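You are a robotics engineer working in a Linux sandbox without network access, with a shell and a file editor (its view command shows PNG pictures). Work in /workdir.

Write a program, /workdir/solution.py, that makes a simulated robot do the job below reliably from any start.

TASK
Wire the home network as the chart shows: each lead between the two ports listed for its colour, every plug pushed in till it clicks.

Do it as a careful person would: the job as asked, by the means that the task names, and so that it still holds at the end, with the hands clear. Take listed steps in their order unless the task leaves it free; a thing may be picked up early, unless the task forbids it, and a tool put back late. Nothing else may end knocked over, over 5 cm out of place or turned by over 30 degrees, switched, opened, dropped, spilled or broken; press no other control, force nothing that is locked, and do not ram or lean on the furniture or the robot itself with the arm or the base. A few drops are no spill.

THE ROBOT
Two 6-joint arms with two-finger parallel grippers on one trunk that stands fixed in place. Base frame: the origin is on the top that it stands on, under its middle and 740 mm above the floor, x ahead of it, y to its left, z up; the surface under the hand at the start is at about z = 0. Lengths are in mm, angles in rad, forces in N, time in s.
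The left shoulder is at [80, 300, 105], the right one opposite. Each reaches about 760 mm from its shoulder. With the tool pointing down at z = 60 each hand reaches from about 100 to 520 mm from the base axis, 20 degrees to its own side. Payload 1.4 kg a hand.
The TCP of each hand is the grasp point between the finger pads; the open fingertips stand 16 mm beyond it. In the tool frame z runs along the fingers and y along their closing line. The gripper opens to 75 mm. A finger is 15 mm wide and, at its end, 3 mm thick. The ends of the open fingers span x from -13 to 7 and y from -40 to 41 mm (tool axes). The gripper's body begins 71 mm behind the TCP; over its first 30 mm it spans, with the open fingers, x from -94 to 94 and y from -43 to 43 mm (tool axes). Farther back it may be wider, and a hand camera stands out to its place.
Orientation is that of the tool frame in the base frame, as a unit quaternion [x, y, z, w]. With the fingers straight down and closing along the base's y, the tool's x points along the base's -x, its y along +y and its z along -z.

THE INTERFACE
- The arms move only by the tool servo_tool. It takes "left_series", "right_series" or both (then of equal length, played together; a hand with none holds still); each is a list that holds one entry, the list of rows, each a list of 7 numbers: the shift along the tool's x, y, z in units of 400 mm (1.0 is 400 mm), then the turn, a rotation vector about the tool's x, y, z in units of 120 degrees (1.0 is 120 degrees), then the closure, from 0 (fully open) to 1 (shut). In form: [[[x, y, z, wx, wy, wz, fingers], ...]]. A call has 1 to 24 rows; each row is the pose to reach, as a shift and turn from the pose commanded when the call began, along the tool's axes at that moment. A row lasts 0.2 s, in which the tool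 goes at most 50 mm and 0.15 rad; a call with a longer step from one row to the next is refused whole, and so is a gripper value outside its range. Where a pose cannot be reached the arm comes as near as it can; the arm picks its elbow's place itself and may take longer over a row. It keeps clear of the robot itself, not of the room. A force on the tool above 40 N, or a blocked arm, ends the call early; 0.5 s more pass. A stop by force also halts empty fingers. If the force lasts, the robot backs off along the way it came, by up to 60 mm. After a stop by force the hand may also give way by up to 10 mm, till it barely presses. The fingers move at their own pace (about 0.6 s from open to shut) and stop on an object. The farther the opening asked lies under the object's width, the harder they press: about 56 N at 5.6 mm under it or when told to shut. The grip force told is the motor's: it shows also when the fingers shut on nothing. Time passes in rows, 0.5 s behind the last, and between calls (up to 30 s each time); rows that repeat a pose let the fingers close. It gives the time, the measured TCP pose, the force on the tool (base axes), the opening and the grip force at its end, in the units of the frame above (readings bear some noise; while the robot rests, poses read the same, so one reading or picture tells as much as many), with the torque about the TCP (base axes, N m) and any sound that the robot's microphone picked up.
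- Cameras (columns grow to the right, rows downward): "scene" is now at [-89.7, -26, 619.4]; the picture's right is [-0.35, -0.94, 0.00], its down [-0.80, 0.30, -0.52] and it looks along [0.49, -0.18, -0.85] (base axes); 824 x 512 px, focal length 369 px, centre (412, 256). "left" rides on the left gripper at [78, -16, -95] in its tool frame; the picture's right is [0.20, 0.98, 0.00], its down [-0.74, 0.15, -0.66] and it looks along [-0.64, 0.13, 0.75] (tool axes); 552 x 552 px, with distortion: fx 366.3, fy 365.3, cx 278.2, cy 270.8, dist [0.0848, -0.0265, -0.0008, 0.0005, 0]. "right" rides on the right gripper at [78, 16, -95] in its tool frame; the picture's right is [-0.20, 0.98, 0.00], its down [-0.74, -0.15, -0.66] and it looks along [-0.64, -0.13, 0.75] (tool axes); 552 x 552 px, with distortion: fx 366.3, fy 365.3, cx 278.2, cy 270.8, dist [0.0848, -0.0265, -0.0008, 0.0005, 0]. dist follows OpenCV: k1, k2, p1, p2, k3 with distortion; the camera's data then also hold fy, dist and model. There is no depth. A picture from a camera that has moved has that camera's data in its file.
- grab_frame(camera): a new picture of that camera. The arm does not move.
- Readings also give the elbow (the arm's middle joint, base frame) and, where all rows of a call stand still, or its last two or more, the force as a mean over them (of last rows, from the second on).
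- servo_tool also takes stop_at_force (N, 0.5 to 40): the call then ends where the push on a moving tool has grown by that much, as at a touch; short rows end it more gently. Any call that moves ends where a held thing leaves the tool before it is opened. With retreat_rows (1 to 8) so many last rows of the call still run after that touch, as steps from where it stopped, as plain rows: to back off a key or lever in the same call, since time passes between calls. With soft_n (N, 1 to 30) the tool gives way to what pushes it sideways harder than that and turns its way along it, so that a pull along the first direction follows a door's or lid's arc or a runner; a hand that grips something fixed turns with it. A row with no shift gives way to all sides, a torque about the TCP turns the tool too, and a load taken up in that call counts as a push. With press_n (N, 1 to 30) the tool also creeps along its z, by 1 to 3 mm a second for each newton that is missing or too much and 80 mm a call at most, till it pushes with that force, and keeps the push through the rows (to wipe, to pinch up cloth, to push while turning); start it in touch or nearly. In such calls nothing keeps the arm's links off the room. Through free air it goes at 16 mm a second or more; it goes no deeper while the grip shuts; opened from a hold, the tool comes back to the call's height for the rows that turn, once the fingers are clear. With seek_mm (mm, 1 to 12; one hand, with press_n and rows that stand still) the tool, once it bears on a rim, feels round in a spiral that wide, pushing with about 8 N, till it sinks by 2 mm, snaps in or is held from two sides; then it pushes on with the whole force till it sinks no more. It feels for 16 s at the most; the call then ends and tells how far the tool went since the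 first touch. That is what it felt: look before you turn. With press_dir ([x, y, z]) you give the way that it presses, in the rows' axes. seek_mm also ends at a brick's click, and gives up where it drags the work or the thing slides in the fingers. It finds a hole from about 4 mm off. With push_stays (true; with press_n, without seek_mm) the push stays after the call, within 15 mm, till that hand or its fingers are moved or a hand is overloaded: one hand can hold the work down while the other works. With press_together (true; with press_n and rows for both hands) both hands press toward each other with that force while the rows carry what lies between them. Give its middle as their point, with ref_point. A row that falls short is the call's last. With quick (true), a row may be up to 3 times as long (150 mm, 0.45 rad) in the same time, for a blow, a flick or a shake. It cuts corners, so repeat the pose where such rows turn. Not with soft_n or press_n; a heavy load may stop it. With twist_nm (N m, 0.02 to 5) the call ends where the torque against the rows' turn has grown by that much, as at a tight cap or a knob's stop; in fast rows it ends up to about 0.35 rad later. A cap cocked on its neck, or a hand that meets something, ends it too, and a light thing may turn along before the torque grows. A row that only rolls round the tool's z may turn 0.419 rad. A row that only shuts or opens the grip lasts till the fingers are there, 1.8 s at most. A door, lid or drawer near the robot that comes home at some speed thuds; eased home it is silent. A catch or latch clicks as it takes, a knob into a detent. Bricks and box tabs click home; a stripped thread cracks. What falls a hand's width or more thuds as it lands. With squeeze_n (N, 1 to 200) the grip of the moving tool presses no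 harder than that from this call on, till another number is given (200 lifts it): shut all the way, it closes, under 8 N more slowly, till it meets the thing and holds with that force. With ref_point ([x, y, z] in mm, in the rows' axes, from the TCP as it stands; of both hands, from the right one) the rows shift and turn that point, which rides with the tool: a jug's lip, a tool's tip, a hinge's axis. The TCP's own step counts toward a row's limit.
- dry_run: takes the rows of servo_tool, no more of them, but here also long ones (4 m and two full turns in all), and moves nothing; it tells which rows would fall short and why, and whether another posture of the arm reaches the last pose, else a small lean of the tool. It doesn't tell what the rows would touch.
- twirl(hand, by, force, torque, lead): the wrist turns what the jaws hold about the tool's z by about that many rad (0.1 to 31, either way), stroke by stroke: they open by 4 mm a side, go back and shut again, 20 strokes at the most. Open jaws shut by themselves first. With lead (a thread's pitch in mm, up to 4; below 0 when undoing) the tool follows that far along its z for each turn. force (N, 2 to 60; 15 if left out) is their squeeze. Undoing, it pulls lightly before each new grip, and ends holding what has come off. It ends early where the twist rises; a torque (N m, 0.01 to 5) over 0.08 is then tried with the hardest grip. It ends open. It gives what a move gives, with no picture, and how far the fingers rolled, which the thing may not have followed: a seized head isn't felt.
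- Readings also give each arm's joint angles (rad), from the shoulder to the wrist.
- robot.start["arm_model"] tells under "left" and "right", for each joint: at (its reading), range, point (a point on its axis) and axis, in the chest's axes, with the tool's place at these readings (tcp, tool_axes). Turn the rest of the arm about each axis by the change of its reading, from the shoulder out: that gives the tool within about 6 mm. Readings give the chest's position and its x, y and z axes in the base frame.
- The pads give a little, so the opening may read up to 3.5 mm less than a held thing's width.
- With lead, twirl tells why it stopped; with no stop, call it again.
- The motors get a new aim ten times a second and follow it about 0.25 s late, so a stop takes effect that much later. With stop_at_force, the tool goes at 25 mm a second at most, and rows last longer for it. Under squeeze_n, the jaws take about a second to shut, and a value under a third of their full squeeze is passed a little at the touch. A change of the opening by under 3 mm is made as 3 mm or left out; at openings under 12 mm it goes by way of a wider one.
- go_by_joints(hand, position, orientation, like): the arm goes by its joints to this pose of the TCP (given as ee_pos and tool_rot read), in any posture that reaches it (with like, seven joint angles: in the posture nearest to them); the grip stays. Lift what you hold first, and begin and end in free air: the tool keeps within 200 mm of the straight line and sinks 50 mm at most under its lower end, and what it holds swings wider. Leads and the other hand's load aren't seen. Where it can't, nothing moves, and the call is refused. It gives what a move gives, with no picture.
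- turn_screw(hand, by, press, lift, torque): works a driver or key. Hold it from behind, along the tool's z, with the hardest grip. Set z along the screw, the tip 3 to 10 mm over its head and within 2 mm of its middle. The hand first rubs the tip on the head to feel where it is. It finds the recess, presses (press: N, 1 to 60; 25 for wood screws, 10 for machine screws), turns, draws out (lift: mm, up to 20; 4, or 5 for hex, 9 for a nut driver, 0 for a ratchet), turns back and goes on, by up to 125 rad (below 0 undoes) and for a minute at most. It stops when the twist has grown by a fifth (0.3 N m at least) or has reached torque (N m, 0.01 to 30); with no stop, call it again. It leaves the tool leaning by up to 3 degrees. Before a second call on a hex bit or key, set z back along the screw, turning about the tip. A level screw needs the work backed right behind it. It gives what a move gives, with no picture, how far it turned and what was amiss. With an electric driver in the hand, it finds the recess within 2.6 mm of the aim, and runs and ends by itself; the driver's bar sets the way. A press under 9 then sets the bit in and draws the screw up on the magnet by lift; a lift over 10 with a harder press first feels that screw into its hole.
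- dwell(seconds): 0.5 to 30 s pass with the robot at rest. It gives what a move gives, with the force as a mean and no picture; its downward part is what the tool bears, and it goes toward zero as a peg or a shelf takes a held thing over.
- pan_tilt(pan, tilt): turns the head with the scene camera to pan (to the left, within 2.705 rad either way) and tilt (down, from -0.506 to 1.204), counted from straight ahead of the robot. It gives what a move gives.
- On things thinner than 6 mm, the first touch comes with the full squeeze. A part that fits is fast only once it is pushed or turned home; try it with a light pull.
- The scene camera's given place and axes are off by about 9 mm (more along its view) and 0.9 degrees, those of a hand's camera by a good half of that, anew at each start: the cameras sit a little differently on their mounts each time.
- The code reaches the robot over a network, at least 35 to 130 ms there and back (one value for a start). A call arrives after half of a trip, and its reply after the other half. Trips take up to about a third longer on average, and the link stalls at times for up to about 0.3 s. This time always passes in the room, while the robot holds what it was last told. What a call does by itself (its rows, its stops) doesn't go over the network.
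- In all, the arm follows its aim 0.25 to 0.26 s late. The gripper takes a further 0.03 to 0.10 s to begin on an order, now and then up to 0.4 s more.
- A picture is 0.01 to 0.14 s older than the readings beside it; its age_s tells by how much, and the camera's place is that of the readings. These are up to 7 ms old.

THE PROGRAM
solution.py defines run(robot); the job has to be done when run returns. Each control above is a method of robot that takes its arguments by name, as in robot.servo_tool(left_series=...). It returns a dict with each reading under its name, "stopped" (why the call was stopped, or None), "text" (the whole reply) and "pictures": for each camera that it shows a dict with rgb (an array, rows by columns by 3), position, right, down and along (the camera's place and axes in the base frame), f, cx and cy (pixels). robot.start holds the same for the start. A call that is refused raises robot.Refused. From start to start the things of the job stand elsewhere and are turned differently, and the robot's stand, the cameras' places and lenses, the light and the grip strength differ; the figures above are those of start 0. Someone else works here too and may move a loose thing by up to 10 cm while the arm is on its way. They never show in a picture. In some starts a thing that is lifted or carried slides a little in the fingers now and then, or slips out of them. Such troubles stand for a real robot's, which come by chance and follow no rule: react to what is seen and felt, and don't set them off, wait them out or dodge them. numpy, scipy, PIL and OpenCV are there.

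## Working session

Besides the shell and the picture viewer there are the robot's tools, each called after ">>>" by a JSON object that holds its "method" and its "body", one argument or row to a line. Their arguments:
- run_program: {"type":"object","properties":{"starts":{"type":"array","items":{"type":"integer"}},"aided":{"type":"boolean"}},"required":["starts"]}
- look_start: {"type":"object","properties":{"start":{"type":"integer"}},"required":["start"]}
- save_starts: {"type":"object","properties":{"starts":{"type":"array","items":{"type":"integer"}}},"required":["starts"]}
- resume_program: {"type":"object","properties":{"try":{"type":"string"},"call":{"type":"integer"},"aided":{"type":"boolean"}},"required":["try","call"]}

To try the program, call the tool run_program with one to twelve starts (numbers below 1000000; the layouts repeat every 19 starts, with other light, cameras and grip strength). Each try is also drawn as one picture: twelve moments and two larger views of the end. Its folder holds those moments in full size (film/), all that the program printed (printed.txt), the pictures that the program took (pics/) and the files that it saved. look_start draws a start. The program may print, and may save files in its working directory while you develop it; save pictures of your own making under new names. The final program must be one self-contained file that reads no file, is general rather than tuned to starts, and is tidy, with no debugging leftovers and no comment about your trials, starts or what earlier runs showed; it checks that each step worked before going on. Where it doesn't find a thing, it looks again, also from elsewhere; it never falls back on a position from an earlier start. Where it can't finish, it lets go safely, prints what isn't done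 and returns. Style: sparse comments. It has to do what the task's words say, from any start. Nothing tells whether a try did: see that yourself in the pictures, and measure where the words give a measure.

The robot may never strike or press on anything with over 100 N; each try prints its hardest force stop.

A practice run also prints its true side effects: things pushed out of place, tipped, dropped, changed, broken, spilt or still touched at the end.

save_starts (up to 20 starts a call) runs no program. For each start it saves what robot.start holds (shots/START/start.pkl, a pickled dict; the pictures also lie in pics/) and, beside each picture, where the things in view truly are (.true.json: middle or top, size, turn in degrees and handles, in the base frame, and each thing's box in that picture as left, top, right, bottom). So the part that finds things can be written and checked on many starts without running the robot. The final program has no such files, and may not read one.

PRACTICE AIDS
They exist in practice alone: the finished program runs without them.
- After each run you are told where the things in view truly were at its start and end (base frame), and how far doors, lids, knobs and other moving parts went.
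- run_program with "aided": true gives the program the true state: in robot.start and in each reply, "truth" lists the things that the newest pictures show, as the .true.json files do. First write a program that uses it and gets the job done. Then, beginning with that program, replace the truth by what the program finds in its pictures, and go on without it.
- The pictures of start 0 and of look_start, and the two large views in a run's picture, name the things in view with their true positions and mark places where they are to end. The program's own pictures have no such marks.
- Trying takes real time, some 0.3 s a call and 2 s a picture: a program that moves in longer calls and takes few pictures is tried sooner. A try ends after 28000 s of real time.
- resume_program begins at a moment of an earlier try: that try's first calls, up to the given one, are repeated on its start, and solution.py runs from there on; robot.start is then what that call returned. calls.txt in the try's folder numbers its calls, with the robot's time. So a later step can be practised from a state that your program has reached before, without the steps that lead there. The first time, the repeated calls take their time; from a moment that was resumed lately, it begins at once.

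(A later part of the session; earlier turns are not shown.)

>>> {"method": "run_program", "body": {
  "starts": [96,97,103,104,105,106,108,109,110,111,112,113]
}}

```text
start 96: the program ran to its end; ended at 2207 s after 1204 calls; force stops 0; side effects: none; picture: runs/045_start96/film.png
truly, at the start (base frame, mm): red patch lead middle [249.0, 241.0, 5.0]; red plug middle [344.0, 231.0, 6.0], turned -109.0 degrees; red plug middle [338.0, 194.0, 6.0], turned -108.0 degrees; yellow patch lead middle [263.0, 292.0, 5.0]; yellow plug middle [360.0, 320.0, 6.0], turned -84.0 degrees; yellow plug middle [358.0, 282.0, 6.0], turned -83.0 degrees; green patch lead middle [160.0, 8.0, 3.0]; green plug middle [268.0, -23.0, 6.0], turned -115.0 degrees; green plug middle [251.0, -59.0, 6.0], turned -116.0 degrees; orange patch lead middle [210.0, 140.0, 3.0]; orange plug middle [322.0, 152.0, 6.0], turned -94.0 degrees; orange plug middle [319.0, 112.0, 6.0], turned -94.0 degrees; blue patch lead middle [184.0, 38.0, 7.0]; blue plug middle [291.0, 73.0, 6.0], turned -82.0 degrees; blue plug middle [297.0, 35.0, 7.0], turned -83.0 degrees; pink patch lead middle [236.0, -245.0, 3.0]
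truly, at the end (base frame, mm): red patch lead middle [249.0, 241.0, 5.0]; red plug middle [344.0, 231.0, 6.0], turned -109.0 degrees; red plug middle [338.0, 194.0, 6.0], turned -108.0 degrees; yellow patch lead middle [263.0, 292.0, 5.0]; yellow plug middle [360.0, 320.0, 6.0], turned -84.0 degrees; yellow plug middle [358.0, 282.0, 6.0], turned -83.0 degrees; green patch lead middle [307.0, -31.0, 19.0]; green plug middle [377.0, 90.0, 28.0], turned -87.0 degrees; green plug middle [374.0, -158.0, 28.0], turned -94.0 degrees; orange patch lead middle [210.0, 142.0, 3.0]; orange plug middle [322.0, 152.0, 6.0], turned -94.0 degrees; orange plug middle [320.0, 112.0, 6.0], turned -98.0 degrees; blue patch lead middle [234.0, -176.0, 11.0]; blue plug middle [229.0, -22.0, 6.0], turned -13.0 degrees; blue plug middle [378.0, -221.0, 28.0], turned -90.0 degrees; pink patch lead middle [306.0, -127.0, 21.0]
TIME LIMIT
plugged 11 failures {'green': 1, 'pink': 7} cpu 222 clock 2185

start 97: the program ran to its end; ended at 1820 s after 1009 calls; force stops 0; side effects: none; picture: runs/045_start97/film.png
truly, at the start (base frame, mm): red patch lead middle [260.0, 237.0, 5.0]; red plug middle [348.0, 284.0, 6.0], turned -73.0 degrees; red plug middle [357.0, 244.0, 6.0], turned -74.0 degrees; yellow patch lead middle [190.0, 345.0, 3.0]; yellow plug middle [288.0, 353.0, 6.0], turned -97.0 degrees; yellow plug middle [283.0, 313.0, 6.0], turned -97.0 degrees; green patch lead middle [214.0, 1.0, 3.0]; green plug middle [323.0, 31.0, 6.0], turned -86.0 degrees; green plug middle [325.0, -15.0, 6.0], turned -87.0 degrees; orange patch lead middle [246.0, 184.0, 5.0]; orange plug middle [356.0, 201.0, 6.0], turned -92.0 degrees; orange plug middle [358.0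, 160.0, 6.0], turned -91.0 degrees; blue patch lead middle [290.0, 38.0, 4.0]; blue plug middle [408.0, 34.0, 6.0], turned -100.0 degrees; blue plug middle [387.0, -11.0, 6.0], turned -102.0 degrees; pink patch lead middle [200.0, -230.0, 3.0]
truly, at the end (base frame, mm): red patch lead middle [400.0, 336.0, 16.0]; red plug middle [427.0, 382.0, 28.0], turned -90.0 degrees; red plug middle [428.0, 308.0, 29.0], turned 90.0 degrees; yellow patch lead middle [334.0, 238.0, 17.0]; yellow plug middle [428.0, 272.0, 28.0], turned -91.0 degrees; yellow plug middle [428.0, 203.0, 29.0], turned -91.0 degrees; green patch lead middle [339.0, 15.0, 15.0]; green plug middle [428.0, 140.0, 28.0], turned -88.0 degrees; green plug middle [428.0, -108.0, 28.0], turned -92.0 degrees; orange patch lead middle [329.0, 32.0, 19.0]; orange plug middle [428.0, 110.0, 28.0], turned -91.0 degrees; orange plug middle [428.0, -77.0, 28.0], turned -92.0 degrees; blue patch lead middle [364.0, -44.0, 30.0]; blue plug middle [428.0, -170.0, 28.0], turned -92.0 degrees; blue plug middle [428.0, 78.0, 28.0], turned -89.0 degrees; pink patch lead middle [339.0, -77.0, 18.0]
plugged 18 failures {'red': 2, 'orange': 1, 'black': 1} cpu 135 clock 1787

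start 103: the program ran to its end; ended at 2210 s after 1192 calls; force stops 0; side effects: none; picture: runs/045_start103/film.png
truly, at the start (base frame, mm): red patch lead middle [339.0, 275.0, 3.0]; red plug middle [435.0, 295.0, 6.0], turned -90.0 degrees; red plug middle [435.0, 255.0, 6.0], turned -90.0 degrees; yellow patch lead middle [366.0, 334.0, 3.0]; yellow plug middle [456.0, 373.0, 6.0], turned -79.0 degrees; yellow plug middle [464.0, 334.0, 6.0], turned -79.0 degrees; green patch lead middle [274.0, 51.0, 6.0]; green plug middle [378.0, 14.0, 6.0], turned -121.0 degrees; green plug middle [362.0, -23.0, 6.0], turned -121.0 degrees; orange patch lead middle [299.0, 117.0, 15.0]; orange plug middle [386.0, 187.0, 8.0], turned -141.0 degrees; orange plug middle [400.0, 161.0, 7.0], turned -154.0 degrees; blue patch lead middle [352.0, 104.0, 3.0]; blue plug middle [461.0, 76.0, 6.0], turned -114.0 degrees; blue plug middle [444.0, 40.0, 6.0], turned -114.0 degrees; pink patch lead middle [335.0, -270.0, 5.0]
truly, at the end (base frame, mm): red patch lead middle [339.0, 275.0, 3.0]; red plug middle [435.0, 295.0, 6.0], turned -90.0 degrees; red plug middle [435.0, 255.0, 6.0], turned -90.0 degrees; yellow patch lead middle [366.0, 334.0, 3.0]; yellow plug middle [456.0, 373.0, 6.0], turned -79.0 degrees; yellow plug middle [464.0, 334.0, 6.0], turned -79.0 degrees; green patch lead middle [389.0, 16.0, 16.0]; green plug middle [478.0, 140.0, 28.0], turned -88.0 degrees; green plug middle [478.0, -108.0, 28.0], turned -92.0 degrees; orange patch lead middle [332.0, 51.0, 6.0]; orange plug middle [335.0, 162.0, 6.0], turned -13.0 degrees; orange plug middle [362.0, 159.0, 6.0], turned -6.0 degrees; blue patch lead middle [137.0, 175.0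, 3.0]; blue plug middle [250.0, 182.0, 6.0], turned -99.0 degrees; blue plug middle [245.0, 157.0, 6.0], turned -89.0 degrees; pink patch lead middle [392.0, -86.0, 21.0]
TIME LIMIT
plugged 8 failures {'black': 14} cpu 342 clock 2207

start 104: the program ran to its end; ended at 1548 s after 902 calls; force stops 0; side effects: none; picture: runs/045_start104/film.png
truly, at the start (base frame, mm): red patch lead middle [285.0, 262.0, 3.0]; red plug middle [380.0, 238.0, 6.0], turned -116.0 degrees; red plug middle [363.0, 202.0, 6.0], turned -116.0 degrees; yellow patch lead middle [326.0, 379.0, 5.0]; yellow plug middle [408.0, 343.0, 6.0], turned -126.0 degrees; yellow plug middle [385.0, 311.0, 6.0], turned -126.0 degrees; green patch lead middle [302.0, -23.0, 3.0]; green plug middle [414.0, -13.0, 6.0], turned -95.0 degrees; green plug middle [411.0, -52.0, 6.0], turned -95.0 degrees; orange patch lead middle [276.0, 167.0, 3.0]; orange plug middle [386.0, 139.0, 6.0], turned -115.0 degrees; orange plug middle [369.0, 102.0, 6.0], turned -115.0 degrees; blue patch lead middle [301.0, 46.0, 3.0]; blue plug middle [412.0, 63.0, 6.0], turned -92.0 degrees; blue plug middle [411.0, 23.0, 6.0], turned -92.0 degrees; pink patch lead middle [290.0, -250.0, 4.0]
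truly, at the end (base frame, mm): red patch lead middle [334.0, 295.0, 16.0]; red plug middle [428.0, 332.0, 28.0], turned -89.0 degrees; red plug middle [428.0, 258.0, 28.0], turned -91.0 degrees; yellow patch lead middle [340.0, 189.0, 21.0]; yellow plug middle [428.0, 222.0, 28.0], turned -90.0 degrees; yellow plug middle [428.0, 153.0, 28.0], turned -90.0 degrees; green patch lead middle [339.0, -34.0, 16.0]; green plug middle [428.0, 90.0, 28.0], turned -88.0 degrees; green plug middle [428.0, -158.0, 28.0], turned -92.0 degrees; orange patch lead middle [333.0, -29.0, 20.0]; orange plug middle [428.0, 60.0, 29.0], turned -90.0 degrees; orange plug middle [427.0, -127.0, 28.0], turned -93.0 degrees; blue patch lead middle [338.0, -95.0, 21.0]; blue plug middle [428.0, 28.0, 28.0], turned -88.0 degrees; blue plug middle [428.0, -220.0, 28.0], turned -92.0 degrees; pink patch lead middle [345.0, -118.0, 19.0]
plugged 18 failures {'black': 1} cpu 164 clock 1519

start 105: the program ran to its end; ended at 1601 s after 917 calls; force stops 0; side effects: none; picture: runs/045_start105/film.png
truly, at the start (base frame, mm): red patch lead middle [315.0, 219.0, 3.0]; red plug middle [410.0, 241.0, 6.0], turned -89.0 degrees; red plug middle [411.0, 201.0, 6.0], turned -89.0 degrees; yellow patch lead middle [310.0, 297.0, 3.0]; yellow plug middle [393.0, 349.0, 6.0], turned -70.0 degrees; yellow plug middle [407.0, 312.0, 6.0], turned -70.0 degrees; green patch lead middle [218.0, -48.0, 3.0]; green plug middle [328.0, -26.0, 6.0], turned -89.0 degrees; green plug middle [329.0, -66.0, 6.0], turned -89.0 degrees; orange patch lead middle [250.0, 75.0, 3.0]; orange plug middle [339.0, 145.0, 6.0], turned -62.0 degrees; orange plug middle [358.0, 110.0,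 6.0], turned -62.0 degrees; blue patch lead middle [301.0, -44.0, 9.0]; blue plug middle [375.0, 40.0, 6.0], turned -54.0 degrees; blue plug middle [399.0, 7.0, 6.0], turned -54.0 degrees; pink patch lead middle [301.0, -284.0, 7.0]
truly, at the end (base frame, mm): red patch lead middle [334.0, 295.0, 18.0]; red plug middle [428.0, 332.0, 28.0], turned -89.0 degrees; red plug middle [428.0, 258.0, 29.0], turned -91.0 degrees; yellow patch lead middle [334.0, 188.0, 17.0]; yellow plug middle [428.0, 222.0, 28.0], turned -90.0 degrees; yellow plug middle [428.0, 153.0, 29.0], turned -91.0 degrees; green patch lead middle [344.0, -29.0, 13.0]; green plug middle [428.0, 90.0, 28.0], turned -88.0 degrees; green plug middle [428.0, -158.0, 28.0], turned -92.0 degrees; orange patch lead middle [327.0, -33.0, 19.0]; orange plug middle [428.0, 60.0, 29.0], turned -90.0 degrees; orange plug middle [428.0, -127.0, 28.0], turned -92.0 degrees; blue patch lead middle [339.0, -98.0, 22.0]; blue plug middle [428.0, 28.0, 28.0], turned -89.0 degrees; blue plug middle [428.0, -220.0, 28.0], turned -92.0 degrees; pink patch lead middle [356.0, -130.0, 17.0]
plugged 18 failures {'green': 3, 'pink': 1} cpu 143 clock 1574

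start 106: the program ran to its end; ended at 2202 s after 1237 calls; force stops 3, the hardest at 44 N; side effects: none; picture: runs/045_start106/film.png
truly, at the start (base frame, mm): red patch lead middle [300.0, 281.0, 3.0]; red plug middle [398.0, 278.0, 6.0], turned -104.0 degrees; red plug middle [388.0, 239.0, 6.0], turned -103.0 degrees; yellow patch lead middle [233.0, 302.0, 5.0]; yellow plug middle [315.0, 362.0, 6.0], turned -64.0 degrees; yellow plug middle [330.0, 309.0, 8.0], turned -71.0 degrees; green patch lead middle [256.0, -13.0, 4.0]; green plug middle [358.0, 35.0, 7.0], turned -75.0 degrees; green plug middle [369.0, -4.0, 6.0], turned -75.0 degrees; orange patch lead middle [298.0, 184.0, 3.0]; orange plug middle [411.0, 189.0, 6.0], turned -98.0 degrees; orange plug middle [405.0, 149.0, 6.0], turned -98.0 degrees; blue patch lead middle [350.0, 29.0, 3.0]; blue plug middle [453.0, 75.0, 6.0], turned -76.0 degrees; blue plug middle [463.0, 36.0, 6.0], turned -76.0 degrees; pink patch lead middle [315.0, -207.0, 3.0]
truly, at the end (base frame, mm): red patch lead middle [384.0, 344.0, 18.0]; red plug middle [478.0, 382.0, 28.0], turned -90.0 degrees; red plug middle [478.0, 308.0, 29.0], turned -90.0 degrees; yellow patch lead middle [384.0, 237.0, 17.0]; yellow plug middle [478.0, 272.0, 28.0], turned -91.0 degrees; yellow plug middle [478.0, 202.0, 28.0], turned -90.0 degrees; green patch lead middle [390.0, 20.0, 24.0]; green plug middle [477.0, 140.0, 28.0], turned -89.0 degrees; green plug middle [478.0, -108.0, 28.0], turned -92.0 degrees; orange patch lead middle [381.0, 12.0, 24.0]; orange plug middle [478.0, 110.0, 28.0], turned -91.0 degrees; orange plug middle [478.0, -77.0, 28.0], turned -92.0 degrees; blue patch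 lead middle [417.0, -46.0, 25.0]; blue plug middle [478.0, 78.0, 28.0], turned -88.0 degrees; blue plug middle [478.0, -170.0, 28.0], turned -92.0 degrees; pink patch lead middle [396.0, -89.0, 35.0]
TIME LIMIT
plugged 17 failures {'green': 2, 'orange': 2, 'pink': 3, 'black': 1} cpu 192 clock 2134

start 108: the program ran to its end; ended at 2167 s after 1232 calls; force stops 0; side effects: none; picture: runs/045_start108/film.png
truly, at the start (base frame, mm): red patch lead middle [295.0, 224.0, 20.0]; red plug middle [392.0, 219.0, 9.0], turned 177.0 degrees; red plug middle [378.0, 180.0, 7.0], turned -152.0 degrees; yellow patch lead middle [317.0, 263.0, 3.0]; yellow plug middle [397.0, 319.0, 6.0], turned -68.0 degrees; yellow plug middle [413.0, 282.0, 6.0], turned -67.0 degrees; green patch lead middle [228.0, -40.0, 4.0]; green plug middle [341.0, -24.0, 6.0], turned -89.0 degrees; green plug middle [337.0, -53.0, 6.0], turned -86.0 degrees; orange patch lead middle [241.0, 129.0, 3.0]; orange plug middle [352.0, 152.0, 6.0], turned -89.0 degrees; orange plug middle [353.0, 112.0, 6.0], turned -89.0 degrees; blue patch lead middle [290.0, 9.0, 3.0]; blue plug middle [387.0, 56.0, 6.0], turned -64.0 degrees; blue plug middle [405.0, 20.0, 6.0], turned -64.0 degrees; pink patch lead middle [304.0, -180.0, 3.0]
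truly, at the end (base frame, mm): red patch lead middle [334.0, 294.0, 17.0]; red plug middle [427.0, 332.0, 28.0], turned -89.0 degrees; red plug middle [428.0, 258.0, 28.0], turned -90.0 degrees; yellow patch lead middle [334.0, 188.0, 16.0]; yellow plug middle [428.0, 222.0, 28.0], turned -90.0 degrees; yellow plug middle [428.0, 153.0, 28.0], turned -91.0 degrees; green patch lead middle [341.0, -35.0, 14.0]; green plug middle [428.0, 90.0, 28.0], turned -88.0 degrees; green plug middle [428.0, -158.0, 28.0], turned -92.0 degrees; orange patch lead middle [327.0, -35.0, 22.0]; orange plug middle [428.0, 60.0, 28.0], turned -90.0 degrees; orange plug middle [428.0, -128.0, 28.0], turned -91.0 degrees; blue patch lead middle [339.0, -94.0, 22.0]; blue plug middle [428.0, 28.0, 28.0], turned -89.0 degrees; blue plug middle [428.0, -220.0, 28.0], turned -92.0 degrees; pink patch lead middle [339.0, -127.0, 19.0]
plugged 18 failures {'pink': 7} cpu 159 clock 2136

start 109: the program ran to its end; ended at 2206 s after 1212 calls; force stops 0; side effects: none; picture: runs/045_start109/film.png
truly, at the start (base frame, mm): red patch lead middle [365.0, 255.0, 3.0]; red plug middle [462.0, 235.0, 6.0], turned -113.0 degrees; red plug middle [445.0, 199.0, 6.0], turned -115.0 degrees; yellow patch lead middle [258.0, 287.0, 4.0]; yellow plug middle [340.0, 339.0, 6.0], turned -69.0 degrees; yellow plug middle [353.0, 308.0, 6.0], turned -66.0 degrees; green patch lead middle [317.0, -66.0, 3.0]; green plug middle [421.0, -34.0, 6.0], turned -74.0 degrees; green plug middle [431.0, -73.0, 6.0], turned -74.0 degrees; orange patch lead middle [280.0, 125.0, 4.0]; orange plug middle [394.0, 145.0, 6.0], turned -86.0 degrees; orange plug middle [387.0, 123.0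, 6.0], turned -79.0 degrees; blue patch lead middle [282.0, 73.0, 4.0]; blue plug middle [393.0, 69.0, 6.0], turned -102.0 degrees; blue plug middle [389.0, 31.0, 6.0], turned -102.0 degrees; pink patch lead middle [337.0, -262.0, 3.0]
truly, at the end (base frame, mm): red patch lead middle [365.0, 255.0, 3.0]; red plug middle [462.0, 235.0, 6.0], turned -113.0 degrees; red plug middle [445.0, 199.0, 6.0], turned -115.0 degrees; yellow patch lead middle [261.0, 214.0, 4.0]; yellow plug middle [334.0, 308.0, 7.0], turned -48.0 degrees; yellow plug middle [360.0, 154.0, 6.0], turned -104.0 degrees; green patch lead middle [390.0, -30.0, 14.0]; green plug middle [478.0, 90.0, 28.0], turned -88.0 degrees; green plug middle [478.0, -158.0, 28.0], turned -92.0 degrees; orange patch lead middle [412.0, -43.0, 24.0]; orange plug middle [478.0, 59.0, 28.0], turned -88.0 degrees; orange plug middle [478.0, -128.0, 28.0], turned -91.0 degrees; blue patch lead middle [389.0, -99.0, 20.0]; blue plug middle [478.0, 28.0, 28.0], turned -89.0 degrees; blue plug middle [477.0, -220.0, 28.0], turned -93.0 degrees; pink patch lead middle [390.0, -127.0, 17.0]
TIME LIMIT
plugged 13 failures {'orange': 3, 'black': 10} cpu 302 clock 2193

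start 110: the program ran to its end; ended at 2204 s after 1226 calls; force stops 0; side effects: none; picture: runs/045_start110/film.png
truly, at the start (base frame, mm): red patch lead middle [303.0, 148.0, 3.0]; red plug middle [398.0, 174.0, 6.0], turned -86.0 degrees; red plug middle [400.0, 135.0, 6.0], turned -86.0 degrees; yellow patch lead middle [340.0, 288.0, 3.0]; yellow plug middle [436.0, 307.0, 6.0], turned -90.0 degrees; yellow plug middle [436.0, 267.0, 6.0], turned -90.0 degrees; green patch lead middle [306.0, -95.0, 4.0]; green plug middle [405.0, -46.0, 6.0], turned -79.0 degrees; green plug middle [424.0, -101.0, 7.0], turned -84.0 degrees; orange patch lead middle [281.0, 71.0, 3.0]; orange plug middle [393.0, 96.0, 6.0], turned -86.0 degrees; orange plug middle [391.0, 55.0, 6.0], turned -86.0 degrees; blue patch lead middle [316.0, 45.0, 5.0]; blue plug middle [432.0, 17.0, 6.0], turned -111.0 degrees; blue plug middle [401.0, -21.0, 6.0], turned -113.0 degrees; pink patch lead middle [354.0, -295.0, 3.0]
truly, at the end (base frame, mm): red patch lead middle [384.0, 245.0, 17.0]; red plug middle [478.0, 282.0, 28.0], turned -90.0 degrees; red plug middle [478.0, 208.0, 28.0], turned -90.0 degrees; yellow patch lead middle [383.0, 138.0, 18.0]; yellow plug middle [478.0, 172.0, 28.0], turned -90.0 degrees; yellow plug middle [477.0, 103.0, 29.0], turned -91.0 degrees; green patch lead middle [410.0, -103.0, 19.0]; green plug middle [478.0, -208.0, 28.0], turned -92.0 degrees; green plug middle [478.0, 40.0, 28.0], turned -88.0 degrees; orange patch lead middle [382.0, -79.0, 26.0]; orange plug middle [478.0, 10.0, 28.0], turned -91.0 degrees; orange plug middle [477.0, -177.0, 28.0], turned -92.0 degrees; blue patch lead middle [390.0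, -151.0, 26.0]; blue plug middle [478.0, -22.0, 28.0], turned -89.0 degrees; blue plug middle [478.0, -271.0, 28.0], turned -92.0 degrees; pink patch lead middle [388.0, -179.0, 21.0]
TIME LIMIT
plugged 17 failures {'green': 1, 'orange': 1, 'pink': 2, 'teal': 1, 'black': 1} cpu 162 clock 2148

start 111: the program ran to its end; ended at 1261 s after 721 calls; force stops 0; side effects: none; picture: runs/045_start111/film.png
truly, at the start (base frame, mm): red patch lead middle [349.0, 224.0, 3.0]; red plug middle [444.0, 248.0, 6.0], turned -88.0 degrees; red plug middle [446.0, 208.0, 6.0], turned -88.0 degrees; yellow patch lead middle [361.0, 321.0, 3.0]; yellow plug middle [445.0, 371.0, 6.0], turned -71.0 degrees; yellow plug middle [458.0, 333.0, 6.0], turned -71.0 degrees; green patch lead middle [316.0, -15.0, 3.0]; green plug middle [426.0, -29.0, 6.0], turned -109.0 degrees; green plug middle [416.0, -68.0, 6.0], turned -109.0 degrees; orange patch lead middle [293.0, 165.0, 3.0]; orange plug middle [406.0, 169.0, 6.0], turned -98.0 degrees; orange plug middle [400.0, 129.0, 6.0], turned -98.0 degrees; blue patch lead middle [313.0, 65.0, 3.0]; blue plug middle [429.0, 65.0, 6.0], turned -97.0 degrees; blue plug middle [417.0, 34.0, 6.0], turned -96.0 degrees; pink patch lead middle [273.0, -249.0, 3.0]
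truly, at the end (base frame, mm): red patch lead middle [384.0, 295.0, 17.0]; red plug middle [478.0, 332.0, 28.0], turned -90.0 degrees; red plug middle [478.0, 258.0, 28.0], turned -90.0 degrees; yellow patch lead middle [383.0, 188.0, 17.0]; yellow plug middle [478.0, 222.0, 28.0], turned -90.0 degrees; yellow plug middle [478.0, 153.0, 29.0], turned -91.0 degrees; green patch lead middle [389.0, -34.0, 17.0]; green plug middle [478.0, 90.0, 28.0], turned -88.0 degrees; green plug middle [478.0, -158.0, 28.0], turned -92.0 degrees; orange patch lead middle [377.0, -34.0, 20.0]; orange plug middle [478.0, 60.0, 29.0], turned -90.0 degrees; orange plug middle [478.0, -128.0, 28.0], turned -91.0 degrees; blue patch lead middle [389.0, -97.0, 21.0]; blue plug middle [478.0, 28.0, 28.0], turned -88.0 degrees; blue plug middle [478.0, -220.0, 28.0], turned -92.0 degrees; pink patch lead middle [389.0, -127.0, 18.0]
plugged 18 failures {} cpu 103 clock 1231

start 112: the program ran to its end; ended at 2169 s after 1220 calls; force stops 1, the hardest at 42 N; side effects: none; picture: runs/045_start112/film.png
truly, at the start (base frame, mm): red patch lead middle [208.0, 223.0, 6.0]; red plug middle [305.0, 218.0, 7.0], turned -107.0 degrees; red plug middle [296.0, 177.0, 7.0], turned -106.0 degrees; yellow patch lead middle [295.0, 244.0, 3.0]; yellow plug middle [375.0, 270.0, 6.0], turned -61.0 degrees; yellow plug middle [394.0, 235.0, 6.0], turned -63.0 degrees; green patch lead middle [286.0, -54.0, 3.0]; green plug middle [395.0, -24.0, 6.0], turned -84.0 degrees; green plug middle [399.0, -63.0, 6.0], turned -84.0 degrees; orange patch lead middle [292.0, 181.0, 3.0]; orange plug middle [400.0, 145.0, 6.0], turned -119.0 degrees; orange plug middle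 [380.0, 110.0, 6.0], turned -119.0 degrees; blue patch lead middle [279.0, 69.0, 3.0]; blue plug middle [392.0, 65.0, 6.0], turned -102.0 degrees; blue plug middle [383.0, 26.0, 6.0], turned -102.0 degrees; pink patch lead middle [250.0, -198.0, 3.0]
truly, at the end (base frame, mm): red patch lead middle [334.0, 294.0, 16.0]; red plug middle [428.0, 332.0, 28.0], turned -89.0 degrees; red plug middle [428.0, 258.0, 28.0], turned -91.0 degrees; yellow patch lead middle [341.0, 213.0, 16.0]; yellow plug middle [428.0, 222.0, 28.0], turned -89.0 degrees; yellow plug middle [428.0, 153.0, 28.0], turned -90.0 degrees; green patch lead middle [340.0, -34.0, 15.0]; green plug middle [428.0, 90.0, 28.0], turned -88.0 degrees; green plug middle [428.0, -158.0, 28.0], turned -92.0 degrees; orange patch lead middle [327.0, -34.0, 19.0]; orange plug middle [428.0, 60.0, 29.0], turned -90.0 degrees; orange plug middle [428.0, -128.0, 28.0], turned -92.0 degrees; blue patch lead middle [339.0, -97.0, 20.0]; blue plug middle [428.0, 28.0, 28.0], turned -88.0 degrees; blue plug middle [428.0, -221.0, 28.0], turned -91.0 degrees; pink patch lead middle [354.0, -127.0, 24.0]
plugged 18 failures {'red': 2, 'orange': 1, 'black': 6} cpu 168 clock 2136

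start 113: the program ran to its end; ended at 1866 s after 1061 calls; force stops 0; side effects: none; picture: runs/045_start113/film.png
truly, at the start (base frame, mm): red patch lead middle [253.0, 301.0, 3.0]; red plug middle [346.0, 270.0, 6.0], turned -121.0 degrees; red plug middle [325.0, 235.0, 6.0], turned -121.0 degrees; yellow patch lead middle [365.0, 295.0, 3.0]; yellow plug middle [451.0, 308.0, 6.0], turned -75.0 degrees; yellow plug middle [462.0, 269.0, 6.0], turned -75.0 degrees; green patch lead middle [311.0, 14.0, 3.0]; green plug middle [421.0, 41.0, 6.0], turned -87.0 degrees; green plug middle [423.0, 1.0, 6.0], turned -87.0 degrees; orange patch lead middle [327.0, 133.0, 4.0]; orange plug middle [420.0, 207.0, 6.0], turned -59.0 degrees; orange plug middle [430.0, 163.0, 6.0], turned -58.0 degrees; blue patch lead middle [279.0, 102.0, 3.0]; blue plug middle [393.0, 116.0, 6.0], turned -92.0 degrees; blue plug middle [385.0, 60.0, 6.0], turned -101.0 degrees; pink patch lead middle [272.0, -173.0, 3.0]
truly, at the end (base frame, mm): red patch lead middle [384.0, 345.0, 16.0]; red plug middle [478.0, 382.0, 28.0], turned -89.0 degrees; red plug middle [478.0, 308.0, 28.0], turned -91.0 degrees; yellow patch lead middle [391.0, 228.0, 21.0]; yellow plug middle [478.0, 202.0, 28.0], turned -90.0 degrees; yellow plug middle [478.0, 272.0, 28.0], turned -89.0 degrees; green patch lead middle [394.0, 20.0, 21.0]; green plug middle [478.0, 140.0, 28.0], turned -88.0 degrees; green plug middle [478.0, -108.0, 28.0], turned -92.0 degrees; orange patch lead middle [402.0, -2.0, 25.0]; orange plug middle [478.0, 109.0, 29.0], turned -89.0 degrees; orange plug middle [478.0, -78.0, 28.0], turned -91.0 degrees; blue patch lead middle [402.0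, -46.0, 25.0]; blue plug middle [477.0, -170.0, 28.0], turned -93.0 degrees; blue plug middle [478.0, 78.0, 28.0], turned -88.0 degrees; pink patch lead middle [411.0, -76.0, 27.0]
plugged 18 failures {'red': 1, 'orange': 1, 'blue': 1} cpu 148 clock 1836
```

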